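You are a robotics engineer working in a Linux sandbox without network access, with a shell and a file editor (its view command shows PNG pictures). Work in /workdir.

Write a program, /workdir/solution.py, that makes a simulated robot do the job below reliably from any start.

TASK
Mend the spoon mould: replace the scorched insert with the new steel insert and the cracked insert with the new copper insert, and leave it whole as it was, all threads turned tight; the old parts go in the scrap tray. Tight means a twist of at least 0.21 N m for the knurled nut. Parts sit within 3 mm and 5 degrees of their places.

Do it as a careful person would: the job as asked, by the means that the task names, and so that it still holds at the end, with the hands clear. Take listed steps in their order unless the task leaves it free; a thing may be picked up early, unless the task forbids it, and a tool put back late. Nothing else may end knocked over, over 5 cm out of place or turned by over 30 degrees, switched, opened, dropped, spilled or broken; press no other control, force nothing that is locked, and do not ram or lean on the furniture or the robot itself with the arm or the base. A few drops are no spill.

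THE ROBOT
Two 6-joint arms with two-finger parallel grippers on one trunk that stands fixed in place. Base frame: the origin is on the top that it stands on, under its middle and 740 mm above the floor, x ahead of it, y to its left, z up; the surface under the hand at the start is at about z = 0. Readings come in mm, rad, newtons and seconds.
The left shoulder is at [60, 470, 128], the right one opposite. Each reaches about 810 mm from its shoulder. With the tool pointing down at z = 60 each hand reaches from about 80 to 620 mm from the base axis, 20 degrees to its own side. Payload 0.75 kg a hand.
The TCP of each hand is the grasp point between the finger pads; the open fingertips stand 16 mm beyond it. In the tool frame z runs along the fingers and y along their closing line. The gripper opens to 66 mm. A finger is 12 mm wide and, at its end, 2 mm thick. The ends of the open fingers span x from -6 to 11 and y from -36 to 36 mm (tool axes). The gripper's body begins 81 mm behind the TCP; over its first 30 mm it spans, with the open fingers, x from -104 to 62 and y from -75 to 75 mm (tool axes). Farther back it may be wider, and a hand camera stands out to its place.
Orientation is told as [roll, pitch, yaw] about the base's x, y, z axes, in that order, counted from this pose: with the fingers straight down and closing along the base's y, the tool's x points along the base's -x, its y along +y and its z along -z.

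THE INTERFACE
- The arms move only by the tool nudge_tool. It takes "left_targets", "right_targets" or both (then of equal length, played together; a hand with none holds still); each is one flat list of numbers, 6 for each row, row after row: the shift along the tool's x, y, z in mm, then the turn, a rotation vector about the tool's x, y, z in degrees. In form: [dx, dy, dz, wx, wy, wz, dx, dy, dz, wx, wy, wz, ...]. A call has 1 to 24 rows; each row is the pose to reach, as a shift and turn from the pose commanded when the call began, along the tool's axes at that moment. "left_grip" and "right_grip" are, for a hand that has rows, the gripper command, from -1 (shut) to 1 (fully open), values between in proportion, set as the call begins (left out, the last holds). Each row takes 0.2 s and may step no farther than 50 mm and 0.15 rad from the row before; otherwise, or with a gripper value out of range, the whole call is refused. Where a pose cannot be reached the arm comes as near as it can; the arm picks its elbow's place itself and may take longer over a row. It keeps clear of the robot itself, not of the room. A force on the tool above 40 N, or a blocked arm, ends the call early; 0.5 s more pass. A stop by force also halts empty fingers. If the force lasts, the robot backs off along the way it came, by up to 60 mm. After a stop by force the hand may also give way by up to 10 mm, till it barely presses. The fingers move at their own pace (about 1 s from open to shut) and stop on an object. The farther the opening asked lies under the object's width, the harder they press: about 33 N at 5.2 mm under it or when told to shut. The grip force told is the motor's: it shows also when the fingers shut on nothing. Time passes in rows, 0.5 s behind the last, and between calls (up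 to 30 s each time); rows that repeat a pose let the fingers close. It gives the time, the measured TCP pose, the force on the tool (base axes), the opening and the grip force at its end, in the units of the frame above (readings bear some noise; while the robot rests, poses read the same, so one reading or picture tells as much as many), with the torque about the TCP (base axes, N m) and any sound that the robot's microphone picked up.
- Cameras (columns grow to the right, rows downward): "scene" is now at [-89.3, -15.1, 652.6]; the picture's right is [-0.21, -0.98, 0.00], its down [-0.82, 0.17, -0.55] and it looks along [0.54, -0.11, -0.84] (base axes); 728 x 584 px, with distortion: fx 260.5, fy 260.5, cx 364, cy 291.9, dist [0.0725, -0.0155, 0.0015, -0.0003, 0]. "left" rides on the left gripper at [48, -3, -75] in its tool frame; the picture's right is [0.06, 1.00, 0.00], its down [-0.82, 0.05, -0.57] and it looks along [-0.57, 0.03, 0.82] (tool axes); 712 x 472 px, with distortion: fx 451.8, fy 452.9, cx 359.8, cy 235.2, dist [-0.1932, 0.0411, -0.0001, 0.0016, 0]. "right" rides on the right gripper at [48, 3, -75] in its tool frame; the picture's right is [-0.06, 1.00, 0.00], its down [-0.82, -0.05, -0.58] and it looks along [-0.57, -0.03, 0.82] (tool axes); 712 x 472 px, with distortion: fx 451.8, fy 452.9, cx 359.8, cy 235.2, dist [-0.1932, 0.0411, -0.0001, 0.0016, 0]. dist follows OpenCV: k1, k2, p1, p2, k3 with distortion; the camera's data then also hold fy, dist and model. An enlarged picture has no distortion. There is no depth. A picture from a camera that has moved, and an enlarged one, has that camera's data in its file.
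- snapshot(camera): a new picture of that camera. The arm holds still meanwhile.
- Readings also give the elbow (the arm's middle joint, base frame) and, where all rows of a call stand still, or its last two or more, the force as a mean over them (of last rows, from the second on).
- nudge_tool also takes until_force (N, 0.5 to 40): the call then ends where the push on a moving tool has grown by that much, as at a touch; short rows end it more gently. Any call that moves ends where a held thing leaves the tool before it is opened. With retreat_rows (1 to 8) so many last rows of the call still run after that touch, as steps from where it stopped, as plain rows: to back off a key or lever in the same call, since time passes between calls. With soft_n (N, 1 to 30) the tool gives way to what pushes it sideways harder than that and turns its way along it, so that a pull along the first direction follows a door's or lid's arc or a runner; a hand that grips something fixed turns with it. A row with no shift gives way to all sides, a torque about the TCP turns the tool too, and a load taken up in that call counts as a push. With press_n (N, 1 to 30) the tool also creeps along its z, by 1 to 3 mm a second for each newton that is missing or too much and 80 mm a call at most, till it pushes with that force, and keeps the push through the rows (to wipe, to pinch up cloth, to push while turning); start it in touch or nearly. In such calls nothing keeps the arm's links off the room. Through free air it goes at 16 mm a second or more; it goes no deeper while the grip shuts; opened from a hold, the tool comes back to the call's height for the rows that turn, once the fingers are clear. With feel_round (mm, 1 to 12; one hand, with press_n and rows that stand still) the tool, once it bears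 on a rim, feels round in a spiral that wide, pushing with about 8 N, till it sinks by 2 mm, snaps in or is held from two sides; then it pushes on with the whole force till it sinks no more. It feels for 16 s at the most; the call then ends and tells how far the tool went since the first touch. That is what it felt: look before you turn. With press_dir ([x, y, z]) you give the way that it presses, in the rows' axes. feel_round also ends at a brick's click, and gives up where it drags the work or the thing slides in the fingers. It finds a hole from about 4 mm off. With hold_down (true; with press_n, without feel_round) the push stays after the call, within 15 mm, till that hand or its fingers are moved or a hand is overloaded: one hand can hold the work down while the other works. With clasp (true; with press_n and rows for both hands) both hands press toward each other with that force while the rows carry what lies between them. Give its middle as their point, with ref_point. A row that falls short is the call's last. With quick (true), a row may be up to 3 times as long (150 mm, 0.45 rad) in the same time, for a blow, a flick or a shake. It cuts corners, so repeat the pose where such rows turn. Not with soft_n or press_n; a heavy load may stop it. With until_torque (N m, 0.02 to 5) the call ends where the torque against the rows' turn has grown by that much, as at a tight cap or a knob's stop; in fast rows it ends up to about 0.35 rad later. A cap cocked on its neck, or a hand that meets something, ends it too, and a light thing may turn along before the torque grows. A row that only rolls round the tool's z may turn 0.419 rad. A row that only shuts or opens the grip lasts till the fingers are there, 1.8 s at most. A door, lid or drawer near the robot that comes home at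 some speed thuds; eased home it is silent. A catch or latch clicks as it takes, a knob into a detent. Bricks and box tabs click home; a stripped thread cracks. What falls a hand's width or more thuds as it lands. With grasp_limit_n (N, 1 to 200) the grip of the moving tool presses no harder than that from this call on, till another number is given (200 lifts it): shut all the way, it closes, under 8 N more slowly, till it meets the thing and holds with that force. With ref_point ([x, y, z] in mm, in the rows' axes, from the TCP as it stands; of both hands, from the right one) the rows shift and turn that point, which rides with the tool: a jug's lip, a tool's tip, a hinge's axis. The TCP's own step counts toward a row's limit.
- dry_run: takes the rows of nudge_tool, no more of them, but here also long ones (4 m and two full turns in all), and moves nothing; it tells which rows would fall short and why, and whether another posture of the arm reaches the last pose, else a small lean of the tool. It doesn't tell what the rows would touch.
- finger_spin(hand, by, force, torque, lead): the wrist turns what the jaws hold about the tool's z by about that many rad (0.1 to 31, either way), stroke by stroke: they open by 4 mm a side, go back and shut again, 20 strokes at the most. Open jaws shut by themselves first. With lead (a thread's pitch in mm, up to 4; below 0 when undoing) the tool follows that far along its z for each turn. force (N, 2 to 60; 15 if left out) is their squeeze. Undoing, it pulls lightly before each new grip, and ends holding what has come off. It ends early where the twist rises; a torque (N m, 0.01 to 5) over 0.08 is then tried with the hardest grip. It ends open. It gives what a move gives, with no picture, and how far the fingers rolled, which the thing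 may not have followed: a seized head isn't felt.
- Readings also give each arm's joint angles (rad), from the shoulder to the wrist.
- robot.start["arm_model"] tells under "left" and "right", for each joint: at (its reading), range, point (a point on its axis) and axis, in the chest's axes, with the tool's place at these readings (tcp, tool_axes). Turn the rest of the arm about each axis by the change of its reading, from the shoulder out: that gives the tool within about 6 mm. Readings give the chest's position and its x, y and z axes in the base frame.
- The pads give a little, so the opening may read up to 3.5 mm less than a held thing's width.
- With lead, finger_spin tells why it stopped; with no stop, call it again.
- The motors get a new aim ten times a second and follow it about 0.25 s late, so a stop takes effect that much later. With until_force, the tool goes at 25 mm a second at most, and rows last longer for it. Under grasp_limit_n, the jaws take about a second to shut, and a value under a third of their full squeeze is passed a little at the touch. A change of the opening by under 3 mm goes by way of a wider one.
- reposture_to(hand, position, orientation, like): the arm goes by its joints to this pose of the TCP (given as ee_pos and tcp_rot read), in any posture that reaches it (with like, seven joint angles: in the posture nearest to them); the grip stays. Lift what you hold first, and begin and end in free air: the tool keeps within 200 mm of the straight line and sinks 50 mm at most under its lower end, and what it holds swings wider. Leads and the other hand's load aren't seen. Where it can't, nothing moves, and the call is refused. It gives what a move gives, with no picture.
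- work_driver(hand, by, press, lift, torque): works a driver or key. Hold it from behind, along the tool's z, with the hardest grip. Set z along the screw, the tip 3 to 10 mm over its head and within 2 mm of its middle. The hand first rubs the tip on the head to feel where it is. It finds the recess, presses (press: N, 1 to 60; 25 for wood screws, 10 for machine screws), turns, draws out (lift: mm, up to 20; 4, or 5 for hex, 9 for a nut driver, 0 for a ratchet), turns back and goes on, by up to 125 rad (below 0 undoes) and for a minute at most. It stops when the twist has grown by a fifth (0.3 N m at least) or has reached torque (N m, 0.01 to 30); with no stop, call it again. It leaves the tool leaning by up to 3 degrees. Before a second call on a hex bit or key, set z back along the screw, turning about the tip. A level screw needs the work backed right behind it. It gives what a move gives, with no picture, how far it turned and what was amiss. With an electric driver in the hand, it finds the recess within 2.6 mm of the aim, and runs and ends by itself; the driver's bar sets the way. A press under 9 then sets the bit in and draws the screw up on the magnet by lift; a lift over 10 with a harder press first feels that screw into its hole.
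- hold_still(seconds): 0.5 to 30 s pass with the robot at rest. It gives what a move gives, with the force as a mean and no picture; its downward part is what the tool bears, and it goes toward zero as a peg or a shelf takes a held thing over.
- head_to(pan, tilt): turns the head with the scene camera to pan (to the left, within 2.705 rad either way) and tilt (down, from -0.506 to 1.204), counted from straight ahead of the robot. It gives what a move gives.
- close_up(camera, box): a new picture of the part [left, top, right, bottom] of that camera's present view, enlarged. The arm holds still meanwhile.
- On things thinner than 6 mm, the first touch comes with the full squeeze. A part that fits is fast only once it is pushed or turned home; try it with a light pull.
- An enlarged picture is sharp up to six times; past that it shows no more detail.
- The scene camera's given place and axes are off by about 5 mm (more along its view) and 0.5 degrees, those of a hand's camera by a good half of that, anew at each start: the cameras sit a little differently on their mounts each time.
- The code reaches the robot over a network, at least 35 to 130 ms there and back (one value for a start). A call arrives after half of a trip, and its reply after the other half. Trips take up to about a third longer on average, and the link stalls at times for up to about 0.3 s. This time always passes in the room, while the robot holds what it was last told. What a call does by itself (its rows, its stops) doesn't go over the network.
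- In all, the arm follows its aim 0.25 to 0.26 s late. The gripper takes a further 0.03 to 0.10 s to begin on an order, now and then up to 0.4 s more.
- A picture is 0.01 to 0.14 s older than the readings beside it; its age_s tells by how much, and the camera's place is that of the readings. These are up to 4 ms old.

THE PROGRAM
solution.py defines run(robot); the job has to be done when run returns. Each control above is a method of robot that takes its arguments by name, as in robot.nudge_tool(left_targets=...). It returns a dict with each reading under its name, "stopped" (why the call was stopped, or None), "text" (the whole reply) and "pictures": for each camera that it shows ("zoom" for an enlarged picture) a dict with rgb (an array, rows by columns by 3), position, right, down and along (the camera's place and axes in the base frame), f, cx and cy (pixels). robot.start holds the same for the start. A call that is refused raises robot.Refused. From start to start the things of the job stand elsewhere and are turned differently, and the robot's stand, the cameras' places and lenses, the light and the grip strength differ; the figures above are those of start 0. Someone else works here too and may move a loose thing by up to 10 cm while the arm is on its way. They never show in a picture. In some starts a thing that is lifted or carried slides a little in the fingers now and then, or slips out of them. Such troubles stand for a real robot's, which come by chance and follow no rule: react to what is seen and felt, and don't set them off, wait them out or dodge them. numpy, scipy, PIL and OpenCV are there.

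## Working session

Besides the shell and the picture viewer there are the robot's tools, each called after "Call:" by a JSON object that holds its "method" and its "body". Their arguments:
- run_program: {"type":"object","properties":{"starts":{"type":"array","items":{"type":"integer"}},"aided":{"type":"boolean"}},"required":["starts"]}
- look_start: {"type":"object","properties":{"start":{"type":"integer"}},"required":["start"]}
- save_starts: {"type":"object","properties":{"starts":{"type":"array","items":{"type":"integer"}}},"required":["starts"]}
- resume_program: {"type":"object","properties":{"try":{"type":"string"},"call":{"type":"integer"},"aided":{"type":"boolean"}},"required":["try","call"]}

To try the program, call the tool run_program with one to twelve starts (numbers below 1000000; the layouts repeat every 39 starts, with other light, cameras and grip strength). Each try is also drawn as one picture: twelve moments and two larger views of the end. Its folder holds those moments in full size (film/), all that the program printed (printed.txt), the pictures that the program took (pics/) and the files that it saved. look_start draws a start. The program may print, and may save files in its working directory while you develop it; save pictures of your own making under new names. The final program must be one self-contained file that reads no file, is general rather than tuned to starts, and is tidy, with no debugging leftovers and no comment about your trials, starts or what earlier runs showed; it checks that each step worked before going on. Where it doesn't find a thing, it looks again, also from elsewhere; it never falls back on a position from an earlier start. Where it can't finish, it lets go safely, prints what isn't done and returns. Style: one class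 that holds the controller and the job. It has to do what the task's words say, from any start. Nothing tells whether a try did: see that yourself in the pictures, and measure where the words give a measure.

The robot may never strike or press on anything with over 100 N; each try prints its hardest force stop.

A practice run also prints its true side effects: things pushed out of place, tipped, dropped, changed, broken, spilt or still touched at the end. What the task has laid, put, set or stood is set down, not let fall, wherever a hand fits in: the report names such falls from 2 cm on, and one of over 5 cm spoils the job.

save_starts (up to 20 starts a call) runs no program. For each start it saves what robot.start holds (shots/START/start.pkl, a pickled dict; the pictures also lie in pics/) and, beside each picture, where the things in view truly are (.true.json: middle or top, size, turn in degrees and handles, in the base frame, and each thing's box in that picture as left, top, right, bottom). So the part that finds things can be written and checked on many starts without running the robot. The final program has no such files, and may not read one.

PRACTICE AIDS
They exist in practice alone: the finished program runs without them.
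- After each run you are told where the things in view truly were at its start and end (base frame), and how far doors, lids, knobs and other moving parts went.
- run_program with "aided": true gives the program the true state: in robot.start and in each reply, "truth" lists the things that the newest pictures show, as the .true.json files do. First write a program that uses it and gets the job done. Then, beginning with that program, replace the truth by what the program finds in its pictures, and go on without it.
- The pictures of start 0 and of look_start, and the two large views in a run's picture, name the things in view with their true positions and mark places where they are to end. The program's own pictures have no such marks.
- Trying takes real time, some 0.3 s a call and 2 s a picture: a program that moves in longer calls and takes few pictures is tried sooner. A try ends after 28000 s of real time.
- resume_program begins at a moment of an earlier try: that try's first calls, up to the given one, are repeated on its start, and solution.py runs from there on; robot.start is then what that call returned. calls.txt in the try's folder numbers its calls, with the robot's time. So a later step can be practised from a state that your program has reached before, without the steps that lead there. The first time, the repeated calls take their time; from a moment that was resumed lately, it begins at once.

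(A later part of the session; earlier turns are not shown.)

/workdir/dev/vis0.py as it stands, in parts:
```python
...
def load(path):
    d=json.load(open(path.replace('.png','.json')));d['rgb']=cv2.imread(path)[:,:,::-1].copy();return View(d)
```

```bash
cd /workdir; cat src/d_control.py
```

```text
class MouldMender:
    """The controller of both arms and the job that they do."""

    def __init__(self, robot):
        self.robot, self.readings = robot, robot.start
        self.left, self.right = self.arms = [make_arm(side, robot.start) for side in ("left", "right")]
        for arm in self.arms:
            arm.aim, arm.angles = self.reading(arm), self.joint_angles(arm)
        self.head, self.head_fix = None, IDENTITY
        self.mould = self.board = None
        self.tray = make_part("scrap tray", TRAY, "red")
        self.nuts = [make_part(f"{side} nut", NUT, "black", shift(x, 0, 61) @ turn("z", outward))
                     for side, x, outward in (("left", -102, 180), ("right", 102, 0))]
        self.plate = make_part("sprue plate", PLATE, "blue", shift(z=45))
        self.frame = make_part("retainer frame", FRAME, "grey", shift(z=29))
        self.scorched = make_part("scorched insert", INSERT, "brown", shift(-43, 0, 22))
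        self.cracked = make_part("cracked insert", INSERT, "grey", shift(43, 0, 22))
        self.steel = make_part("steel insert", INSERT, "grey")
        self.copper = make_part("copper insert", INSERT, "copper")
        self.parts = [*self.nuts, self.plate, self.frame, self.scorched, self.cracked, self.steel,
                      self.copper]
        self.relay = []

    # ------------------------------------------------------------ where the hands are

    def reading(self, arm):
        rotation = Rotation.from_euler("xyz", self.readings[arm.side + "_tcp_rot"]).as_matrix()
        return pose(self.readings[arm.side + "_ee_pos"], rotation) @ POINTING_DOWN

    def joint_angles(self, arm):
        """The angles that go with the tool's reading, corrected by what the cameras have shown."""
        told = np.array(self.readings[arm.side + "_joint angles"])[JOINTS]
        return solve(arm, self.reading(arm), told) + arm.bias

    def hand(self, arm):
        return hand_at(arm, self.joint_angles(arm))

    def opening(self, arm):
        return self.readings[arm.side + "_width"]

    def correct(self, arm, hand):
        """Shares the error of the hand's pose out among the joints and the arm's stand."""
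        for _ in range(3):
            slopes = np.hstack([forward(arm, self.joint_angles(arm))[1], np.eye(6)[:, :3]])
            step = DOUBT * np.linalg.lstsq(slopes * DOUBT, difference(hand, self.hand(arm)), rcond=None)[0]
            arm.bias, arm.angles, arm.offset = arm.bias + step[:6], arm.angles + step[:6], arm.offset + step[6:]

    # ------------------------------------------------------------ moving

    def send(self, arm, aims, opening=None, **options):
        """Commands the tool through these poses. Returns why it was stopped, if it was."""
        rows = [inverse(arm.aim) @ aim for aim in aims]
        options[arm.side + "_targets"] = [
            float(value) for row in rows for value in (*row[:3, 3], *np.degrees(rotation_vector(row)))]
        if opening is not None:
            options[arm.side + "_grip"] = float(opening / 33 - 1)
        self.readings = self.robot.nudge_tool(**options)
        arm.aim = aims[-1]
        if self.readings["stopped"]:
            arm.aim, arm.angles = self.reading(arm), self.joint_angles(arm)
        return self.readings["stopped"]

    def drive(self, arm, path, free, opening=None):
        """Takes the arm through joint angles, each command leading by the joint's sag and slack.

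        Both are learnt from where the arm comes to rest, but only in free air.
        """
        aims, heading = [], np.zeros(6)
        for angles in path:
            moving = np.abs(angles - arm.angles) > STILL
            heading = np.where(moving, np.sign(angles - arm.angles), heading)
            arm.angles = np.where(moving, angles, arm.angles)
            aims.append(forward(arm, arm.angles - arm.bias + arm.sag + arm.slack * heading)[0])
        for first in range(0, len(aims), 24):
            stopped = self.send(arm, aims[first:first + 24], opening)
            if stopped:
                raise RuntimeError(f"the {arm.side} arm was {stopped}")
        if free:
            reached = self.joint_angles(arm)
            short = arm.angles - reached
            if np.abs(short).max() > 0.06:
                raise RuntimeError(f"the {arm.side} arm did not get where it was sent")
            short -= 0.5 * np.clip(short, -2 * SCATTER, 2 * SCATTER)
            slack = np.clip(arm.slack + 0.35 * short * heading, 0.5 * SLACK, 2 * SLACK)
            arm.sag = arm.sag + short - (slack - arm.slack) * heading
            arm.slack, arm.angles = slack, reached

    def glide(self, arm, goal, pace=12, free=True):
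        self.drive(arm, plan(arm, [goal], pace), free)

    def feel(self, arm, path, lag=5, push=12):
        """Steps through joint angles, up or down. Returns whether it got through.

        It stops where the hand lags that far behind, or has begun to press down that much harder.
        """
        lightest = np.inf
        for angles in path:
            self.drive(arm, [angles], free=False)
            behind = abs(hand_at(arm, angles)[2, 3] - self.hand(arm)[2, 3])
            force = self.readings[arm.side + "_wrist_force"][2]
            if behind > lag or behind > 2 and force > lightest + push:
                return False
            lightest = min(lightest, max(force, 0))
        return True

    def relax(self, arm):
        """Takes the command back to where the arm is, so that it no longer pushes."""
        arm.angles = self.joint_angles(arm)
        self.drive(arm, [arm.angles], free=False)

    def settle(self, arm, goal, tolerance=0.55, lever=40):
        """Edges the hand up to a goal in free air, moving as few of the sticky joints as it can.

        The miss is taken just beyond the fingertips; a turn counts as at the end of the lever.
        """
        goal = in_reach(arm, goal) @ shift(z=20)
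        weights = np.array([1, 1, 0.3, 35, 35, lever])
        for _ in range(14):
            arm.angles = self.joint_angles(arm)
            place, slopes = forward(arm, arm.angles)
            miss = difference(goal, place @ shift(z=20)) * weights
            if np.linalg.norm(miss) < tolerance:
                break
            slopes[:3] += np.cross(slopes[3:].T, 20 * place[:3, 2]).T
            self.drive(arm, [arm.angles + best_step(slopes * weights[:, None], miss)] * 2, free=True)

    def travel(self, arm, goal, opening=None):
        """Takes the hand up, over everything on the table and down to a goal."""
        if goal is not arm.rest:
            self.rest(self.left if arm is self.right else self.right)
        arm.resting = False
        here = self.hand(arm)
        route = [here, goal]
        if np.linalg.norm(difference(goal, here) * [1, 1, 0, 0, 0, 150]) > 25:
            ends = [shift(z=max(0, TRAVEL_HEIGHT - end[2, 3])) @ end for end in route]
            route[1:1] = [ends[0], off_mast(ends[0]), off_mast(ends[1]), ends[1]]
        goals = [after for before, after in zip(route, route[1:]) if np.abs(after - before).max() > 1e-6]
        self.drive(arm, plan(arm, goals, 30), True, opening)

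    def rest(self, *arms):
        """Takes arms out of the way of each other and of the head's camera."""
        for arm in arms:
            if not arm.resting:
                self.travel(arm, arm.rest)
                arm.resting = True

    # ------------------------------------------------------------ taking pictures

    def calibrate(self, arm):
        """Finds how the hand camera sits on its mount from where it sees the open fingers."""
        view = find_edges(make_view(self.robot.snapshot(camera=arm.side)["pictures"][arm.side]))
        view.pose = arm.mount
        motion, score = fit(view, [(FINGERS, IDENTITY)], arm.mount, (2, 2, 2, 0.3, 0.3, 0.3))
        if score > 0.7:
            arm.mount = inverse(motion) @ arm.mount
        return score > 0.7

    def glance(self, arm):
        view = make_view(self.robot.snapshot(camera=arm.side)["pictures"][arm.side])
        view.pose = self.hand(arm) @ arm.mount
        mask_fingers(view, arm.mount, self.opening(arm))
        return find_edges(view)

    def scan(self, centre, reach):
        """An enlarged picture, from the head, of what lies within reach of a point."""
        centre = moved(inverse(self.head_fix @ self.head.pose), centre)
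        middle = project(self.head, centre)
        half = np.array([1, 0.8]) * reach * self.head.focal / centre[2]
        middle = np.clip(middle, half, [self.head.width, self.head.height] - half)
        box = [int(round(value)) for value in (*(middle - half), *(middle + half))]
        view = make_view(self.robot.close_up(camera="scene", box=box)["pictures"]["zoom"])
        view.pose = self.head_fix @ view.pose
        return find_edges(view)
```

```bash
cd /workdir; cat src/e_job.py
```

```text
    # ------------------------------------------------------------ seeing where things are

    def pieces(self, but=None):
        """The shapes of the mould as far as it is put together."""
        return [(BOLSTER, self.mould), *((part.shape, part.place) for part in self.parts
                                         if part.seated and part is not but)]

    def loose(self, but=None):
        held = [arm.held for arm in self.arms]
        return [part for part in self.parts if not part.seated and part.place is not None
                and not any(part is other for other in (but, *held))]

    def held_pieces(self, arm):
        return [(arm.held.shape, self.hand(arm) @ arm.in_hand)] if arm.held else []

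    def place_mould(self, place):
        for part in self.parts:
            if part.seated:
                part.place = place @ (part.seat if self.mould is None else inverse(self.mould) @ part.place)
        self.mould = place

    def match_mould(self, view, pivot, spread, screens, tries=2000):
        """Moves the view's camera to where the mould is seen from. Returns how well it fits."""
        motion, score = fit(view, self.pieces(), pivot, spread, screens, tries)
        if score > 0.45:
            view.pose = inverse(motion) @ view.pose
        return score

    def sight(self, arm):
        """Corrects the hand's pose from how its camera sees the mould. Returns the view."""
        view, hand = self.glance(arm), self.hand(arm)
        if arm.held:
            self.check_grip(arm, view)
            if arm.held.size[0] > 200:
                return self.sight_from_head(arm)
        spread, tries = ((2, 2, 2, 1, 1, 1), 2000) if arm.sighted else ((6, 6, 6, 3, 3, 3), 20000)
        score = self.match_mould(view, pose(hand[:3, 3]), spread, self.held_pieces(arm), tries)
        arm.sighted = score > 0.55
        require(arm.sighted, "the mould is not where it was")
        self.correct(arm, view.pose @ inverse(arm.mount))
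        return view

    def sight_from_head(self, arm):
        """The same for a hand whose camera sees little but the long part that it holds."""
        view, hand = self.scan(moved(self.mould, (0, 0, 60)), 175), self.hand(arm)
        held, gripper = self.held_pieces(arm), [(GRIPPER, hand)]
        score = self.match_mould(view, self.mould, (2, 2, 1, 0.2, 0.2, 0.3), held + gripper)
        require(score > 0.45, "the mould is not where it was")
        motion, score = fit(view, held, held[0][1], (2, 2, 1.5, 0.5, 0.5, 0.7), gripper)
        require(score > 0.45, f"the {arm.held.name} is not seen over the mould")
        self.correct(arm, motion @ hand)
        return view

    def check_grip(self, arm, view):
        """Makes sure that the part is still held, and finds how it lies in the fingers."""
        part, hand = arm.held, self.hand(arm)
        require(self.holds(arm, part), f"the {part.name} has slipped out")
        place = hand @ arm.in_hand
        for spread in ((1, 0.7, 1, 0.7, 1.5, 0.7), (4, 1, 4, 1, 8, 1)):
            motion, score = fit(view, [(part.shape, place)], hand, spread)
            if score > 0.55:
                break
        require(score > 0.4, f"the {part.name} is not seen in the hand")
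        arm.in_hand = inverse(hand) @ motion @ place

    def holds(self, arm, part):
        return part.width - 5 < self.opening(arm) < part.width + 4

    def observe(self, arm, part, near):
        """Measures a part's pose with the hand's camera, against the mould if it sits in it."""
        if part.seated:
            view, spread = self.sight(arm), (1, 1, 0.5, 0.5, 0.5, 0.5)
            if part.shape is NUT:
                spread = (0.4, 0.4, 4, 0.3, 0.3, 0.1)
        else:
            view, spread = self.glance(arm), (1.5, 1.5, 1.5, 2, 2, 1) if near else (7, 7, 4, 3, 3, 3)
        if part.shape is NUT:
            spread = (*spread[:5], 0.01)
        motion, score = fit(view, [(part.shape, part.place)], part.place @ shift(z=part.size[2] / 2),
                            spread, self.pieces(part) + self.held_pieces(arm), 2000 if near else 8000)
        require(score > 0.5, f"the {part.name} is not where it was")
        part.place = motion @ part.place

    # ------------------------------------------------------------ searching

    def survey(self):
        """Finds the mould, the board, the tray and the new inserts, and sights both hands."""
        for arm in self.arms:
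            self.rest(arm)
            arm.calibrated = arm.calibrated or self.calibrate(arm)
        self.readings = self.robot.head_to(pan=-0.1, tilt=1.0)
        self.head = make_view(self.robot.snapshot(camera="scene")["pictures"]["scene"])
        self.find_mould()
        view = self.scan(*TABLE_VIEWS[0])
        boards = [(*fit(view, [(BOARD, guess)], guess, (3, 3, 1, 0.3, 0.3, 1), self.pieces()), guess)
                  for guess in sweep(view, BOARD, BOARD_TOP, 0, "green", 3)]
        require(boards, "the board is not found")
        motion, _, guess = max(boards, key=lambda board: board[1])
        self.board = level(motion @ guess, 0)
        for part in (self.tray, self.steel, self.copper):
            self.locate(part)
        for part in self.parts:
            part.arm = self.right
        for nut in self.nuts:
            nut.arm = min(self.arms, key=lambda arm: distance_from(arm, nut.place))
            hand = self.mould @ nut.seat @ nut.grip
            roll = wrist_roll(nut.arm, hand)[1]
            nut.seat = nut.seat @ turn("z", np.degrees(np.clip(roll, -2.6, 2.6) - roll))
            nut.place = self.mould @ nut.seat
        for arm, nut in zip(self.arms, self.nuts):
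            self.travel(arm, self.mould @ shift(*nut.seat[:3, 3] * [1.3, 0, 2.3])
                        @ turn("z", yaw_of(nut.seat)) @ FROM_ABOVE)
            self.sight(arm)

    def views(self, near=None):
        """Pictures to search, each with whether it is the head's; the hands look last."""
        self.rest(*self.arms)
        for centre, reach in ([] if near is None else [(near[:3, 3], 200)]) + TABLE_VIEWS:
            yield self.scan(centre, reach), True
        for arm, side in ((self.right, -1), (self.left, 1)):
            for x, y, yaw in ((380, 200, 0), (200, 260, 90), (380, 60, 0), (260, 40, 90)):
                self.travel(arm, shift(x, side * y, 200) @ turn("z", side * yaw) @ FROM_ABOVE)
                yield self.glance(arm), False

    def find_mould(self):
        """Finds the mould, and tilts and lifts the head's camera so that it stands on the board."""
        shape, top, floor, colour = ((PLATE, 16, 51, "blue") if self.plate.seated
                                     else (BOLSTER, 21, BOARD_TOP, "grey"))
        for view, from_head in self.views(self.mould):
            for guess in sweep(view, shape, top, floor, colour, 3):
                self.place_mould(level(guess @ turn("z", 180 * (guess[1, 0] > 0)), BOARD_TOP))
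                close = self.scan(moved(self.mould, (0, 0, 45)), 175) if from_head else view
                motion, score = fit(close, self.pieces(), self.mould, (3, 3, 4, 0.5, 0.5, 1.5), tries=4000)
                if score > 0.55:
                    seen = motion @ self.mould
                    self.place_mould(level(seen, BOARD_TOP))
                    if from_head:
                        self.head_fix = self.mould @ inverse(seen) @ self.head_fix
                    for arm in self.arms:
                        arm.sighted = False
                    return
        raise RuntimeError("the mould is not found")

    def recognise(self, view, part, guess):
        """How well a part fits the picture near a guess, in its colour, and the pose found."""
        results = []
        for spin in (0, 180) if part.shape is INSERT else (0,):
            place = guess @ turn("z", spin)
            tilt = 5 if part.shape is INSERT else 2
            motion, score = fit(view, [(part.shape, place)], place @ shift(z=part.size[2] / 2),
                                (3, 3, 2, tilt, tilt, 3), self.pieces(part))
            results.append((score, motion @ place))
        score, place = max(results, key=lambda result: result[0])
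        edges = [len(visible_edges([(part.shape, place)], view.pose[:3, 3], screens)[0])
                 for screens in (self.pieces(part), ())]
        coloured = 1 if part.shape is TRAY else colour_share(view, part.colour, place, part.size)
        return score * min(1, edges[0] / edges[1] + 0.4) * min(1, coloured + 0.1), place

    def locate(self, part):
        """Searches for a loose thing that is not known to be anywhere."""
        taken = [obstacle(self.mould, (125, 45), 0), obstacle(IDENTITY, (0, 0), 0, 55),
                 *(obstacle(pose(arm.shoulder), (0, 0), 0, 100) for arm in self.arms),
                 *(obstacle(other.place, other.size[:2] / 2, 0) for other in self.loose(part))]
        for view, from_head in self.views(part.place):
            guesses = sweep(view, part.shape, part.size[2], 3 + 3 * (part.shape is TRAY), part.colour, 10)
            found = [self.recognise(view, part, guess) for guess in guesses
                     if min(gap(guess[:3, 3], block) for block in taken) > 0]
            found = sorted((item for item in found if item[0] > 0.4), key=lambda item: -item[0])[:3]
            if from_head:
                found = [self.recognise(self.scan(place[:3, 3], 160 + 40 * (part.size[0] > 100)), part, place)
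                         for _, place in found]
            score, place = max(found, key=lambda item: item[0], default=(0, None))
            if score > 0.62:
                if part.shape is not INSERT and part.place is not None and place[:, 0] @ part.place[:, 0] < 0:
                    place = place @ turn("z", 180)
                part.place = place
                return
        raise RuntimeError(f"the {part.name} is not found")

    def review(self):
        """Makes sure that the loose parts still lie where they did."""
        self.rest(*self.arms)
        for part in self.loose():
            score, _ = self.recognise(self.scan(part.place[:3, 3], 160 + 40 * (part.size[0] > 100)), part, part.place)
            if score < 0.55:
                self.locate(part)

    def identify_inserts(self):
        """Tells the scorched insert from the cracked one, and which way round each lies."""
        self.rest(*self.arms)
        view = self.scan(moved(self.mould, (0, 0, 30)), 175)
        require(self.match_mould(view, self.mould, (2, 2, 1, 0.2, 0.2, 0.3), ()) > 0.5, "the mould is not where it was")
        pockets = []
        for part in (self.scorched, self.cracked):
            spins = {spin: fit(view, [(INSERT, part.place @ turn("z", spin))], part.place,
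                               (1, 1, 0.3, 0.3, 0.3, 0.5), self.pieces(part))[1] for spin in (0, 180)}
            pockets.append((colour_share(view, "brown", part.place, (64, 34, 23)),
                            part.seat @ turn("z", max(spins, key=spins.get))))
        pockets.sort(key=lambda pocket: -pocket[0])
        require(pockets[0][0] > pockets[1][0] + 0.2, "neither insert looks scorched")
        for old, new, (_, seat) in zip((self.scorched, self.cracked), (self.steel, self.copper), pockets):
            old.seat, old.place, new.seat = seat, self.mould @ seat, seat
            old.grip = new.grip = turn("z", yaw_of(seat)) @ new.grip

    # ------------------------------------------------------------ making room

    def obstacles(self, but=None, reserved=True):
        blocks = fixed_obstacles(self.arms, self.mould, self.tray.place, self.board)
        for part in self.loose(but):
            blocks += blocks_of(part, part.place)
        for part in self.parts:
            if reserved and part.spot is not None and part is not but:
                blocks += blocks_of(part, part.spot)
        return blocks

    def best_spot(self, part, holds, blocks, near):
        spots, room = free_spots(part, holds, blocks, self.board)
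        if not len(spots):
            return None, 0
        best = np.argmax(room - effort(spots, near))
        return spots[best], room[best]

    def make_room(self):
        """Reserves spots for handing inserts over, for the plate and for the frame.

        A new insert that leaves too little room for the two is moved.
        """
        self.plate.spot = self.frame.spot = None
        holds = [(arm, self.steel.grip) for arm in self.arms]
        spot, _ = self.best_spot(self.steel, holds, self.obstacles(), shift(150, 150))
        self.relay = [] if spot is None else blocks_of(self.steel, spot)
        for blocks in (self.obstacles(), fixed_obstacles(self.arms, self.mould, self.tray.place, self.board)):
            spots = free_spots(self.plate, [(self.right, self.plate.grip)], blocks + self.relay, self.board)
            self.plate.spot, self.frame.spot, room = best_pair(self.plate, *spots, self.mould)
            if room > 14:
                break
        require(room > 0, "there is no room for the plate and the frame")
        reserved = blocks_of(self.plate, self.plate.spot) + blocks_of(self.frame, self.frame.spot)
        for part in self.loose():
            if clearance(part.place[None], footprint(part), reserved)[0] < 10:
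                self.park(self.pick(part))

    # ------------------------------------------------------------ handling parts

    def choose_grasp(self, part):
        """The arm and the spin of the grip to take a part with; its own if there is room."""
        if part.seated:
            return part.arm, 0
        spins = np.arange(0, 360, 30 if part.shape is NUT else 180)
        hands = np.array([part.place @ turn("z", spin) @ part.grip for spin in spins])
        options = []
        for arm in self.arms:
            room = np.minimum(hand_room(arm, hands, part.opening, self.obstacles(part, False)), AMPLE_ROOM)
            direct = (arm is part.arm) & ((spins == 0) | (part.shape is NUT)) & (room > 0)
            worth = room + 100 * direct - 0.5 * np.abs(wrist_roll(arm, hands)[1])
            options.append((worth.max(), arm, spins[np.argmax(worth)]))
        _, arm, spin = max(options, key=lambda option: option[0])
        if part.shape is NUT:
            part.place, spin = part.place @ turn("z", spin), 0
        return arm, spin

    def approach(self, arm, part, spin=0):
        """Brings the open fingers round a part, looking at it from far and from near."""
        grip = turn("z", spin) @ part.grip
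        self.travel(arm, part.place @ grip @ shift(17, 0, -60), part.opening)
        self.observe(arm, part, near=False)
        self.glide(arm, part.place @ grip @ shift(z=-27))
        self.observe(arm, part, near=True)
        self.settle(arm, part.place @ grip @ shift(z=-22), 1.5)
        self.glide(arm, part.place @ grip, pace=6)
        self.settle(arm, part.place @ grip, 0.8)

    def grasp(self, arm, part, opening=0):
        self.send(arm, [arm.aim], opening)
        require(self.holds(arm, part), f"the fingers did not close on the {part.name}")
        arm.angles = self.joint_angles(arm)

    def take(self, arm, part):
        """Lifts the grasped part clear of where it lies."""
        arm.held, arm.in_hand, arm.empty_sag = part, inverse(self.hand(arm)) @ part.place, arm.sag
        rise = 18 + (part.entry - (inverse(self.mould @ part.seat) @ part.place)[2, 3] if part.seated else 0)
        way = part.place if part.seated else IDENTITY
        lifted = self.feel(arm, plan(arm, [shift(*way[:3, 2] * rise) @ self.hand(arm)], 6), lag=14)
        require(lifted, f"the {part.name} is stuck")
        part.seated = False
        self.check_grip(arm, self.glance(arm))

    def pick(self, part):
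        """Picks a part up, and returns the arm that holds it."""
        for arm in self.arms:
            if arm.held is part:
                return arm
        arm, spin = self.choose_grasp(part)
        self.approach(arm, part, spin)
        if part.seated and part.shape is NUT:
            self.unscrew(arm, part)
        else:
            self.grasp(arm, part)
        self.take(arm, part)
        return arm

    def fetch(self, part):
        """Gets a part into its own arm the right way round, by way of the table if it must."""
        for _ in range(3):
            arm = self.pick(part)
            askew = rotation_vector(arm.in_hand @ part.grip)
            if arm is part.arm and np.linalg.norm(askew) < 0.2:
                return arm
            self.park(arm)
        raise RuntimeError(f"the {part.name} can't be taken the right way round")

    def release(self, arm):
        part = arm.held
        self.relax(arm)
        part.place = self.hand(arm) @ arm.in_hand
        self.send(arm, [arm.aim], opening=part.opening)
        arm.held, arm.sag = None, arm.empty_sag
        arm.angles = self.joint_angles(arm)
        self.glide(arm, self.hand(arm) @ shift(z=-40), pace=8)

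    def set_down(self, arm, spot):
        """Puts the held part down on a spot and makes sure that it lies there."""
        part = arm.held
        self.travel(arm, shift(z=25) @ spot @ inverse(arm.in_hand))
        self.check_grip(arm, self.glance(arm))
        self.glide(arm, shift(z=10) @ spot @ inverse(arm.in_hand))
        self.feel(arm, plan(arm, [shift(z=-14) @ spot @ inverse(arm.in_hand)], 3), push=8)
        height = (self.hand(arm) @ arm.in_hand)[2, 3] - spot[2, 3]
        require(abs(height) < 8, f"the {part.name} met something where it was to lie")
        self.release(arm)
        self.observe(arm, part, near=False)

    def park(self, arm):
        """Puts the held part on a free spot, from which its own arm can take it again."""
        part, near = arm.held, self.hand(arm) @ arm.in_hand
        holds = [(arm, inverse(arm.in_hand)), (part.arm, part.grip)]
        near = shift(x=-100) @ near if part.spot is None else part.spot
        spot, room = self.best_spot(part, holds, self.obstacles(part) + self.relay, near)
        if room < 14:
            spot, room = self.best_spot(part, holds, self.obstacles(part), near)
        if room < 5:
            spot, room = self.best_spot(part, holds, self.obstacles(part, False), near)
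        require(room > 0, f"there is no room for the {part.name}")
        self.set_down(arm, spot)
        part.spot = None

    def height_over_seat(self, part, place):
        """The highest that the middle of either end of a part is over its seat."""
        ends = np.outer([-1, 1], [part.size[0] / 2, 0, 0])
        return moved(inverse(self.mould @ part.seat) @ place, ends)[:, 2].max()

    def enter(self, arm, part):
        """Lines the held part up over its seat and slips it in. Returns whether it went in."""
        mouth = self.mould @ part.seat @ shift(z=part.entry)
        lever = max(10, part.size[0] / 2)
        self.glide(arm, poised(arm, mouth @ inverse(arm.in_hand), 10))
        self.settle(arm, poised(arm, mouth @ inverse(arm.in_hand), 7), 1.0, lever)
        self.sight(arm)
        self.settle(arm, poised(arm, mouth @ inverse(arm.in_hand), 6), 0.55, lever)
        step = shoulder_step(arm, arm.angles, -3)
        self.feel(arm, [arm.angles + count * step for count in range(2, 6)])
        self.check_grip(arm, self.glance(arm))
        return self.height_over_seat(part, self.hand(arm) @ arm.in_hand) < part.entry - 3

    def seat(self, part):
        """Puts a part into its seat in the mould; a nut comes to rest where the thread begins."""
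        arm = self.fetch(part)
        seat = self.mould @ part.seat
        home = THREAD_LENGTH if part.shape is NUT else 0
        self.travel(arm, seat @ shift(0, 0, part.entry + 22) @ inverse(arm.in_hand) @ shift(x=-12 * (part.shape is NUT)))
        self.sight(arm)
        for _ in range(6):
            if self.enter(arm, part):
                self.feel(arm, plan(arm, [seat @ shift(z=home - 9) @ inverse(arm.in_hand)], 4))
                self.check_grip(arm, self.glance(arm))
                if self.height_over_seat(part, self.hand(arm) @ arm.in_hand) < home + 2.5:
                    break
            self.relax(arm)
            self.glide(arm, shift(z=part.entry + 12 - self.height_over_seat(part, self.hand(arm) @ arm.in_hand))
                       @ self.hand(arm), pace=6, free=False)
            self.check_grip(arm, self.glance(arm))
        else:
            raise RuntimeError(f"the {part.name} does not go into its seat")
        self.release(arm)
        part.seated, part.place = True, seat @ shift(z=home)
        self.glide(arm, part.place @ part.grip @ shift(17, 0, -60))
        self.observe(arm, part, near=False)

    # ------------------------------------------------------------ the nuts

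    def roll(self, arm, end, rise=0, opening=None, pace=0.41, **options):
        """Turns the wrist alone until it is at the end, counted clockwise from its middle."""
        sense = -np.sign(arm.axes[5, 2])
        start, before = arm.angles[5] * sense, arm.aim
        count = int(abs(end - start) / pace) + 1
        aims = [before @ shift(z=-rise * share) @ turn("z", np.degrees((end - start) * share))
                for share in np.arange(1, count + 1) / count]
        stopped = self.send(arm, aims + aims[-1:], opening, **options)
        arm.angles = self.joint_angles(arm)
        if stopped:
            arm.aim = before @ turn("z", np.degrees(arm.angles[5] * sense - start))
        return stopped

    def regrip(self, arm, nut, end):
        """Lets go of the nut, winds the wrist back to the end and takes hold again."""
        self.send(arm, [arm.aim], opening=nut.width + 11)
        require(not self.roll(arm, end), "the wrist was stopped")
        place = nut.place @ turn("z", yaw_of(self.hand(arm)) - yaw_of(nut.place))
        self.settle(arm, place @ nut.grip, 1.0, 5)
        self.grasp(arm, nut, 25)

    def unscrew(self, arm, nut):
        """Turns a nut off its thread, and ends holding it."""
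        seat = self.mould @ nut.seat
        for _ in range(14):
            self.regrip(arm, nut, ROLL_LIMIT)
            require(not self.roll(arm, -ROLL_LIMIT, STROKE), f"the {nut.name} does not turn")
            height = (inverse(seat) @ nut.place)[2, 3]
            nut.place = seat @ shift(z=min(height + STROKE, THREAD_LENGTH))
            if height + STROKE > THREAD_LENGTH:
                nut.place = nut.place @ turn("z", yaw_of(self.hand(arm)) - yaw_of(nut.place))
                return

    # ------------------------------------------------------------ the job

    def take_off(self, part):
        if part.seated and part.shape is not NUT:
            self.review()
        self.park(self.pick(part))

    def scrap(self, part):
        """Lays an old insert into its half of the tray."""
        arm = self.pick(part)
        side = 32 if part is self.scorched else -32
        spots = np.array([self.tray.place @ shift(0, side, TRAY_FLOOR) @ turn("z", spin) for spin in (0, 180)])
        hands = spots @ inverse(arm.in_hand)
        spin = 180 * np.argmin(np.abs(wrist_roll(arm, hands)[1]))
        self.travel(arm, shift(z=100) @ hands[spin // 180])
        self.observe(arm, self.tray, near=False)
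        spot = level(self.tray.place, BOARD_TOP) @ shift(0, side, TRAY_FLOOR) @ turn("z", spin)
        self.set_down(arm, spot)

    def tighten(self, nut):
        pass

    def inspect(self):
        self.rest(*self.arms)

    def steps(self):
        left, right = self.nuts
        return [("finding the things", self.survey, None), ("making room", self.make_room, None),
                *((f"taking off the {part.name}", self.take_off, part)
                  for part in (left, right, self.plate, self.frame)),
                ("telling the inserts apart", self.identify_inserts, None),
                ("scrapping the scorched insert", self.scrap, self.scorched),
                ("fitting the steel insert", self.seat, self.steel),
                ("scrapping the cracked insert", self.scrap, self.cracked),
                *((f"fitting the {part.name}", self.seat, part)
                  for part in (self.copper, self.frame, self.plate, left, right)),
                *((f"tightening the {nut.name}", self.tighten, nut) for nut in self.nuts),
                ("the last check", self.inspect, None)]

    def attempt(self, name, step, part):
        step(*[part] * (part is not None))
        return True

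    def mend(self):
        steps = self.steps()
        while steps and self.attempt(*steps[0]):
            del steps[0]
        print("Not done: " + ", ".join(name for name, _, _ in steps) if steps else "The mould is mended.")


def run(robot):
    MouldMender(robot).mend()
```

```bash
cd /workdir; cat dev/build.py dev/suffix.py dev/show.py; ls runs/016_start6 | head -40; tail -5 runs/016_start6/calls.txt
```

```text
"""build.py final | dev [last] [exp] | resume RUN STEP [last] [exp]"""
import sys,glob,base64,zlib,os
src=''.join(open(f).read() for f in sorted(glob.glob('/workdir/src/[a-z]_*.py')))
a=sys.argv[1:]
if a[0]!='final':
    first,state,base=0,'',0
    if a[0]=='resume':
        first=int(a[2]); f=glob.glob(f'/workdir/runs/{a[1]}/ck_{first:02d}_*.pkl')[0]
        state=base64.b64encode(zlib.compress(open(f,'rb').read())).decode(); base=int(f[:-4].split('_')[-1]); print('try',a[1],'call',base); a=a[2:]
    src+=open('/workdir/dev/suffix.py').read()+f'FIRST,LAST,BASE,STATE={first},{int(a[1]) if len(a)>1 else 99},{base},{state!r}\n'
    if len(a)>2: src+=open(a[2]).read()
compile(src,'solution.py','exec'); open('/workdir/solution.py','w').write(src)


# ======================================================== dev only
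import pickle, time, io, base64, traceback, zlib
np.set_printoptions(suppress=True, precision=1, linewidth=200, sign=' ')
SHAPES=dict(BOLSTER=BOLSTER,INSERT=INSERT,FRAME=FRAME,PLATE=PLATE,NUT=NUT,TRAY=TRAY,FINGERS=FINGERS,BOARD=BOARD,GRIPPER=GRIPPER)
def sname(o):
    for k,v in SHAPES.items():
        if o is v: return k
class P(pickle.Pickler):
    def persistent_id(s,o): return sname(o)
class U(pickle.Unpickler):
    def persistent_load(s,k): return SHAPES[k]
class Spy:
    def __init__(s, robot): s.robot=robot; s.start=robot.start; s.Refused=robot.Refused; s.n=0; s.pics=0; s.log=[]; s.truth=[]
    def __getattr__(s, name):
        f=getattr(s.robot,name)
        def g(**k):
            r=f(**k); s.n+=1; s.pics+=len(r.get('pictures') or ())
            if r.get('pictures') and r.get('truth'): s.truth=r['truth']
            s.log.append((name,k,{a:b for a,b in r.items() if a not in('pictures',)}))
            if r.get('stopped'): LOG('STOPPED',r['stopped'])
            snd=[l for l in r['text'].split('\n') if 'sound' in l.lower() or 'heard' in l.lower()]
            if snd: LOG('SOUND',snd)
            return r
        return g
FITS=[]; D=None; T0=time.time()
def LOG(*a):
    with open('log.txt','a') as f: print('%4d %5.0f p%d'%(D.robot.n,D.readings['clock'],D.robot.pics),*a,file=f)
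_fit=fit
def fit(view,pieces,pivot,spread,screens=(),tries=2000):
    m,s=_fit(view,pieces,pivot,spread,screens,tries)
    FITS.append(dict(pic=getattr(view,'index',-1),pose=view.pose,pieces=[(sname(a),b) for a,b in pieces],screens=[(sname(a),b) for a,b in screens],motion=m,score=s,pivot=pivot,spread=spread,tries=tries,opening=getattr(view,'opening',None),mount=getattr(view,'mount',None)))
    return m,s
def six(A): return '%s %s'%(A[:3,3],np.degrees(Rotation.from_matrix(A[:3,:3]).as_euler('xyz')))
class Dev(MouldMender):
    tm=None
    def true_of(s,part):
        T=s.robot.truth
        for t in T:
            if t['name']=='mould bolster': s.tm=shift(*t['centre'][:2],6)@turn('z',t['yaw'])
        if s.tm is None or s.mould is None: return ''
        c=[t for t in T if t['name']==('knurled nut' if part.shape is NUT else part.name)]
        if not c: return ''
        here=(inverse(s.mould)@(part.place if not any(a.held is part for a in s.arms) else [s.hand(a)@a.in_hand for a in s.arms if a.held is part][0]))[:3,3]
        ps=[(moved(inverse(s.tm),[*t['centre'][:2],t['foot_top_z'][0]]),t) for t in c]
        p,t=min(ps,key=lambda q:np.linalg.norm(q[0]-here))
        return 'TRUE %s yaw %d tilt %s'%(p,(t['yaw']-yaw_of(s.tm)+180)%360-180,t.get('tilt'))
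    def rel(s,place): return six(inverse(s.mould)@place)
    def glance(s,arm):
        v=super().glance(arm); v.index=s.robot.pics; v.opening=s.opening(arm); v.mount=arm.mount; return v
    def scan(s,c,r):
        v=super().scan(c,r); v.index=s.robot.pics; return v
    def sight(s,arm):
        before=s.hand(arm); n=len(FITS)
        try: return super().sight(arm)
        finally:
            d=difference(s.hand(arm),before)
            LOG(' sight',arm.side,['%.2f'%f['score'] for f in FITS[n:]],'fix',d[:3],np.degrees(d[3:]),*(('held',s.rel(s.hand(arm)@arm.in_hand),s.true_of(arm.held)) if arm.held else ()))
    def check_grip(s,arm,view):
        n=len(FITS); part=arm.held
        try: return super().check_grip(arm,view)
        finally: LOG(' grip',['%.2f'%f['score'] for f in FITS[n:]],six(arm.in_hand@part.grip),'w',s.opening(arm),'at',s.rel(s.hand(arm)@arm.in_hand),s.true_of(part))
    def observe(s,arm,part,near):
        try: return super().observe(arm,part,near)
        finally: LOG(' observe',part.name,'%.2f'%FITS[-1]['score'],s.rel(part.place),s.true_of(part))
    def locate(s,part):
        try: return super().locate(part)
        finally: LOG(' locate',part.name,['%.2f'%f['score'] for f in FITS[-4:]],*((s.rel(part.place),s.true_of(part)) if part.place is not None else ()))
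    def feel(s,arm,path,*a,**k):
        n=s.robot.n; z=s.hand(arm)[2,3]; z0=s.reading(arm)[2,3]; r=super().feel(arm,path,*a,**k)
        LOG(' feel',r,'plan',np.array([hand_at(arm,a)[2,3]-z for a in path[:s.robot.n-n]]),'got',np.array([c[2][arm.side+'_ee_pos'][2]-z0 for c in s.robot.log[n:]]),'F',np.array([c[2][arm.side+'_wrist_force'][2] for c in s.robot.log[n:]]).round().astype(int))
        return r
    def settle(s,arm,goal,tolerance=0.55,lever=40):
        n=s.robot.n; d0=difference(goal,s.hand(arm)); super().settle(arm,goal,tolerance,lever); d=difference(goal,s.hand(arm))
        LOG(' settle',s.robot.n-n,d0[:3],'->',d[:3],np.degrees(d[3:]),'sag',arm.sag*1000)
    def travel(s,arm,goal,opening=None):
        super().travel(arm,goal,opening); LOG(' travel',arm.side,goal[:3,3],'miss',difference(goal,s.hand(arm))[:3])
    def roll(s,arm,end,*a,**k):
        r=super().roll(arm,end,*a,**k); LOG(' roll',end,'q %.3f'%arm.angles[5],'w',s.opening(arm),s.readings[arm.side+'_grasp_force'],'z %.1f'%s.hand(arm)[2,3],'T',s.readings[arm.side+'_ft_torque'][2],r or ''); return r
    def save(s):
        st={k:v for k,v in s.__dict__.items() if k not in('robot','readings')}
        if st['head'] is not None: st['head']=SimpleNamespace(**{k:v for k,v in vars(st['head']).items() if k not in('rgb','masked')})
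        b=io.BytesIO(); P(b).dump(st); return b.getvalue()
    def steps(s): return super().steps()[FIRST:LAST]
    def attempt(s,name,step,part):
        k=[n for n,_,_ in MouldMender.steps(s)].index(name)
        last=max([i+1 for i,c in enumerate(s.robot.log) if c[0]=='nudge_tool'],default=0)
        open('ck_%02d_%d.pkl'%(k,last+BASE),'wb').write(s.save())
        LOG('=====',k,name,'real %.0f'%(time.time()-T0))
        return super().attempt(name,step,part)
def run(robot):
    global D
    D=Dev.__new__(Dev); D.robot=Spy(robot); D.readings=robot.start
    if STATE: D.__dict__.update(U(io.BytesIO(zlib.decompress(base64.b64decode(STATE)))).load())
    else: D.__init__(D.robot)
    try: (EXPERIMENT or Dev.mend)(D)
    except Exception as e:
        LOG(traceback.format_exc()); print('FAILED',repr(e)[:150])
    finally:
        print('calls',D.robot.n,'clock',D.readings['clock'],'real %.0f'%(time.time()-T0))
        pickle.dump(dict(log=D.robot.log,fits=FITS),open('log.pkl','wb'))
EXPERIMENT=None
"""show.py RUN cols scale pic[:k] ...  overlays of the fits made on those pictures"""
exec(open('/workdir/dev/lib.py').read())
run=sys.argv[1]; F=files(run); d=pickle.load(open(f'/workdir/runs/{run}/log.pkl','rb')); ims=[]
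if not os.path.exists(f'/workdir/runs/{run}/ck_00_0.pkl'): F=F[1:]
for a in sys.argv[4:]:
    n=int(a); v=loadpic(F[n-1]); img=None; t=''
    fs=[f for f in d['fits'] if f['pic']==n][-3:]
    for f,col in zip(fs,((255,0,255),(0,255,255),(0,0,255))):
        v.pose=f['pose']; img=draw(v,[(globals()[s],f['motion']@p) for s,p in f['pieces']],[(globals()[s],p) for s,p in f['screens']],img,col); t+=' %.2f'%f['score']
    ims.append(label(img if img is not None else v.rgb[:,:,::-1].copy(),a+t))
sheet(ims,int(sys.argv[2]),float(sys.argv[3]))
calls.txt
ck_00_0.pkl
ck_01_24.pkl
ck_02_24.pkl
ck_03_89.pkl
ck_04_153.pkl
ck_05_187.pkl
ck_06_226.pkl
ck_07_229.pkl
ck_08_257.pkl
ck_09_341.pkl
ck_10_369.pkl
ck_11_441.pkl
ck_12_484.pkl
ck_13_527.pkl
ck_14_592.pkl
film
film.png
log.pkl
log.txt
pics
printed.txt
solution.py
630 769.7 s nudge_tool
631 770.6 s nudge_tool
632 772.2 s nudge_tool
633 774.0 s nudge_tool
634 774.0 s snapshot
```

```bash
cd /workdir; sed -n '/===== 13/,$p' runs/016_start6/log.txt | cut -c1-220; python - <<'E'
import pickle
d=pickle.load(open('runs/016_start6/log.pkl','rb'))
print(d['log'][-2][2]['text'])
E
```

```text
 528   659 p110 ===== 13 fitting the left nut real 1311
 529   665 p110  travel right [378.  -45.3  84.9] miss [-1.8  0.6  2.6]
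 530   665 p111  observe left nut 0.88 [-97.3  90.1  -0.1] [ -0.9   0.2 104.5] TRUE [-98.  91.   0.] yaw 129 tilt 0
 532   667 p112  observe left nut 0.84 [-98.3  89.4   0.3] [ -0.    0.3 104.5] TRUE [-98.  91.   0.] yaw 129 tilt 0
 533   668 p112  settle 1 [-0.5  2.5  2.1] -> [ 0.8 -0.3 -0.3] [ 0.1 -0.5 -0.2] sag [ -0.3 -20.8  -5.2  12.7  -1.6  -4.3]
 540   675 p112  settle 6 [ 1.  -0.3 -1.9] -> [-0.  -0.5 -0.1] [ 0.2 -0.2 -0.1] sag [ -0.5 -17.2  -0.1  12.3  -0.6  -3.5]
 544   678 p112  feel True plan [  6.  12.  18.] got [  2.7   8.3  14.6] F [-6 -6 -8]
 545   678 p113  grip ['0.85'] [-0.6 -0.1  0.3] [-0.1 -0.2  0.2] w 26.8 at [-97.5  87.8  14.5] [ -0.3   1.1 104.4] TRUE [-98.  90.  15.] yaw 129 tilt 0
 548   692 p113  travel right [271.2 -57.4 126.8] miss [ 2.1  0.4  1.9]
 549   692 p114  grip ['0.81'] [-0.7 -0.1  0.4] [-0.  -0.1  0.2] w 26.8 at [-89.6  -1.2  99.5] [   0.1   -0.1 -175.8] TRUE [-89.   0.  97.] yaw -151 tilt 2
 549   692 p114  sight right ['0.81', '0.88'] fix [-0.2 -1.3 -1. ] [ 0.4  0.3  0.1] held [-88.4  -1.5  98.6] [   0.4   -0.5 -175.7] TRUE [-89.   0.  97.] yaw -151 tilt 2
 552   696 p114  settle 2 [ 0.7  1.7 -1.9] -> [-0.7 -0.4 -0.6] [ 0.1  0.1 -0. ] sag [ -1.9 -16.8  -6.9  12.9   0.3  -4.8]
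 553   696 p115  grip ['0.80'] [-0.6 -0.1  0.3] [-0.  -0.   0.3] w 26.8 at [-102.9    1.    87.2] [  -0.5   -0.7 -175.7] TRUE [-103.    2.   87.] yaw -151 tilt 2
 553   696 p115  sight right ['0.80', '0.89'] fix [ 0.  -0.2  0.6] [ 0.3 -0.1  0. ] held [-102.8    1.    87.8] [  -0.6   -0.9 -175.7] TRUE [-103.    2.   87.] yaw -151 tilt 2
 554   697 p115  settle 1 [-0.7 -0.2 -2.2] -> [ 0.1 -0.2  0.5] [-0.1  0.1 -0. ] sag [ -2.5 -17.   -7.1  13.6   1.2  -5.2]
 557   699 p115  feel False plan [ -6.  -9. -12.] got [-5.6 -5.7 -5.7] F [ 2  3  6]
 558   699 p116  grip ['0.79'] [-0.7 -0.1  0.4] [ 0.  -0.1  0.3] w 26.8 at [-102.7    0.3   79.3] [  -0.    -0.  -175.8] TRUE [-103.    2.   79.] yaw -151 tilt 1
 561   701 p117  grip ['0.80'] [-0.6 -0.1  0.3] [-0.  -0.1  0.3] w 26.8 at [-103.6    0.9   92.2] [   0.1    0.  -175.9] TRUE [-104.    2.   91.] yaw -151 tilt 1
 563   703 p117  settle 1 [-0.2 -0.5 -4.5] -> [ 0.1 -0.9  0.6] [ 0.1 -0.2  0. ] sag [ -2.6 -17.3  -5.   12.5   0.5  -4.6]
 564   703 p118  grip ['0.81'] [-0.7 -0.1  0.3] [-0.1 -0.   0.4] w 26.8 at [-103.3    0.1   86. ] [  -0.3   -0.7 -175.7] TRUE [-104.    1.   85.] yaw -151 tilt 1
 564   703 p118  sight right ['0.81', '0.90'] fix [ 0.1 -0.1 -0. ] [-0.1  0.1  0. ] held [-103.2    0.2   85.9] [  -0.2   -0.6 -175.7] TRUE [-104.    1.   85.] yaw -151 tilt 1
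 565   704 p118  settle 1 [ 0.  -0.7 -0.3] -> [ 0.1 -0.2 -0.2] [ 0.1 -0.2  0. ] sag [ -2.4 -17.3  -4.4  12.   -0.5  -4.5]
 568   707 p118  feel False plan [ -6.  -9. -12.] got [-4.9 -6.4 -6.5] F [ 3  2  5]
 569   707 p119  grip ['0.78'] [-0.7 -0.1  0.4] [-0.1 -0.1  0.4] w 26.8 at [-102.7   -0.2   79.3] [   0.2    0.2 -175.8] TRUE [-104.    1.   79.] yaw -151 tilt 1
 572   709 p120  grip ['0.81'] [-0.7 -0.1  0.4] [-0.1 -0.1  0.4] w 26.8 at [-103.4    0.9   92.4] [  -0.     0.1 -175.8] TRUE [-104.    2.   92.] yaw -151 tilt 1
 574   711 p120  settle 1 [ 0.1  0.7 -3.5] -> [-0.5  0.3  0.1] [ 0.1  0.2 -0.2] sag [ -2.6 -16.5  -5.6  13.6   0.4  -3.7]
 575   711 p121  grip ['0.82'] [-0.7 -0.1  0.4] [-0.2 -0.1  0.5] w 26.8 at [-102.2    0.8   86.5] [  -0.6   -0.6 -175.6] TRUE [-103.    2.   86.] yaw -151 tilt 1
 575   711 p121  sight right ['0.82', '0.88'] fix [ 0.2  0.2  0.1] [-0.  -0.1 -0. ] held [-102.4    1.    86.6] [  -0.7   -0.6 -175.6] TRUE [-103.    2.   86.] yaw -151 tilt 1
 579   715 p121  settle 4 [-0.7  0.1 -1. ] -> [-0.2  0.1 -0.7] [ 0.1  0.2  0. ] sag [ -2.9 -16.2  -5.3  14.3  -0.7  -6. ]
 583   718 p121  feel True plan [ -6.  -9. -12. -15.] got [ -6.2  -9.  -13.2 -13.7] F [ 1  1 -1  3]
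 584   718 p122  grip ['0.82'] [-0.7 -0.1  0.4] [-0.3 -0.   0.5] w 26.8 at [-101.7   -0.6   72.4] [   0.4    0.8 -175.8] TRUE [-102.    1.   71.] yaw -151 tilt 1
 587   720 p122  feel False plan [ -4.7  -8.2 -11.8] got [-3.3 -3.4 -3.6] F [  7  11  21]
 588   720 p123  grip ['0.79'] [-0.5 -0.2  0.4] [-0.5 -1.   0.6] w 26.8 at [-101.8   -1.4   68.7] [  -0.2    0.4 -175.9] TRUE [-102.    0.   68.] yaw -151 tilt 0
 593   726 p124  sight right ['0.84'] fix [-1.4  0.2  0.3] [-0.   0.1  0.1]
 593   726 p124  observe left nut 0.86 [-102.1   -1.    69.3] [  -0.1    0.1 -175.7] TRUE [-102.    0.   68.] yaw -151 tilt 0
 593   726 p124 ===== 14 fitting the right nut real 1449
 596   738 p124  travel right [ 377.6 -250.8   84.7] miss [ 0.8 -0.8 -1.9]
 597   738 p125  observe right nut 0.82 [104.6  86.4  -1.1] [-0.1  0.2 89.6] TRUE [ 102.   91.    0.] yaw 90 tilt 0
 599   740 p126  observe right nut 0.80 [103.8  85.7  -1.1] [  0.2   0.5  89.6] TRUE [ 102.   91.    0.] yaw 90 tilt 0
 600   742 p126  settle 1 [-0.7  1.9 -4.5] -> [ 0.3 -0.5 -0.2] [ 0.   0.1  0.4] sag [  1.7 -13.8  -5.5   8.4   2.5  -3.4]
 606   748 p126  settle 5 [-0.2 -1.  -0.3] -> [-0.4  0.3  0.2] [ 0.4 -0.2 -0.2] sag [  1.6 -11.3  -3.3   8.3  -0.5  -5.1]
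 610   751 p126  feel True plan [  6.  12.  18.] got [  7.9  13.6  19.9] F [-7 -7 -7]
 611   751 p127  grip ['0.85'] [-1.3 -0.1  0.2] [ 0.2 -0.2  0.2] w 28.8 at [ 103.3   86.1   18.6] [  0.2   0.2  89.6] TRUE [ 102.   92.   20.] yaw 90 tilt 1
 613   758 p127  travel right [ 271.3 -239.3  126.7] miss [ 1.2 -0.5  1.5]
 614   758 p128  grip ['0.87'] [-1.4 -0.1  0.4] [ 0.  -0.2  0.2] w 28.8 at [89.4 -1.1 99.9] [ 0.2 -0.   0.1] TRUE [  88.    3.  100.] yaw 1 tilt 2
 614   758 p128  sight right ['0.87', '0.88'] fix [ 1.7  1.3  1.1] [-0.4 -0.4 -0.2] held [  88.2    0.7  100.9] [ 0.7 -0.4 -0.2] TRUE [  88.    3.  100.] yaw 1 tilt 2
 617   761 p128  settle 2 [-0.2 -1.  -5.8] -> [-0.6  0.1 -1.5] [-0.4  0.3 -0.2] sag [-1.1 -6.7 -6.9  9.   4.1 -5.9]
 618   761 p129  grip ['0.88'] [-1.4 -0.2  0.4] [-0.  -0.2  0.3] w 28.8 at [ 101.3    1.3   88.2] [ 1.2  1.4  0.2] TRUE [ 102.    4.   88.] yaw 1 tilt 0
 618   761 p129  sight right ['0.88', '0.89'] fix [ 0.5  0.1  0. ] [-0.1 -0.  -0.1] held [ 101.3    1.8   88.2] [ 1.2  1.3  0. ] TRUE [ 102.    4.   88.] yaw 1 tilt 0
 620   763 p129  settle 2 [-1.1 -0.  -2.5] -> [ 0.3  0.2 -0.1] [ 0.2 -0.2 -0.2] sag [-2.1 -7.1 -6.4 10.2  1.8 -7.1]
 624   766 p129  feel True plan [ -6.  -9. -12. -15.] got [ -5.9  -8.9 -11.1 -14.7] F [-1  1  3  0]
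 625   766 p130  grip ['0.87'] [-1.4 -0.1  0.3] [ 0.  -0.   0.3] w 28.8 at [101.9  -1.6  70.9] [-1.2 -1.4 -0.2] TRUE [ 102.    1.   69.] yaw 1 tilt 3
 628   769 p130  feel False plan [ -3.5  -6.9 -10.3] got [-2.3 -2.5 -2.7] F [  0   6  12]
 629   769 p131  grip ['0.88'] [-1.3 -0.   0.3] [ 0.3 -0.3  0.4] w 28.8 at [101.1  -1.7  68.3] [ 0.5  0.9 -0.1] TRUE [ 102.    1.   68.] yaw 1 tilt 0
 634   774 p132  sight right ['0.83'] fix [-0.7  0.8  0.3] [ 0.1  0.1  0.3]
 634   774 p132  observe right nut 0.92 [102.1  -1.   68.7] [ 0.1  0.1  0. ] TRUE [ 102.    1.   68.] yaw 1 tilt 0
clock: 774.0
left_ee_pos: [300.6, 442.8, 228.3]
left_tcp_rot: [0.072, -0.106, -0.037]
left_wrist_force: [-0.5, 0.8, -0.2]
left_ft_torque: [0.0, 0.0, -0.01]
left_width: 48.8
left_grasp_force: 0.1
left_joint angles: [0.185, -0.45, 0.0, 2.014, -0.087, 1.485, 0.154]
left_elbow: [-15.9, 484.0, 424.0]
right_ee_pos: [264.1, -265.5, 157.8]
right_tcp_rot: [0.065, -0.072, 1.548]
right_wrist_force: [1.9, 2.3, -7.3]
right_ft_torque: [0.11, -0.27, -0.05]
right_width: 42.8
right_grasp_force: 0.1
right_joint angles: [0.721, -0.201, 0.0, 2.033, 0.099, 1.311, -0.855]
right_elbow: [59.0, -470.9, 433.9]
right joints allow a turn about the tool's z of: [3.84, -2.094]
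chest position: [0.2, 0.1, 128.1]
chest axes: [[1.0, 0.0, 0.0], [0.0, 1.0, 0.0], [0.0, 0.0, 1.0]]
head pan, tilt: [-0.099, 0.998]
```

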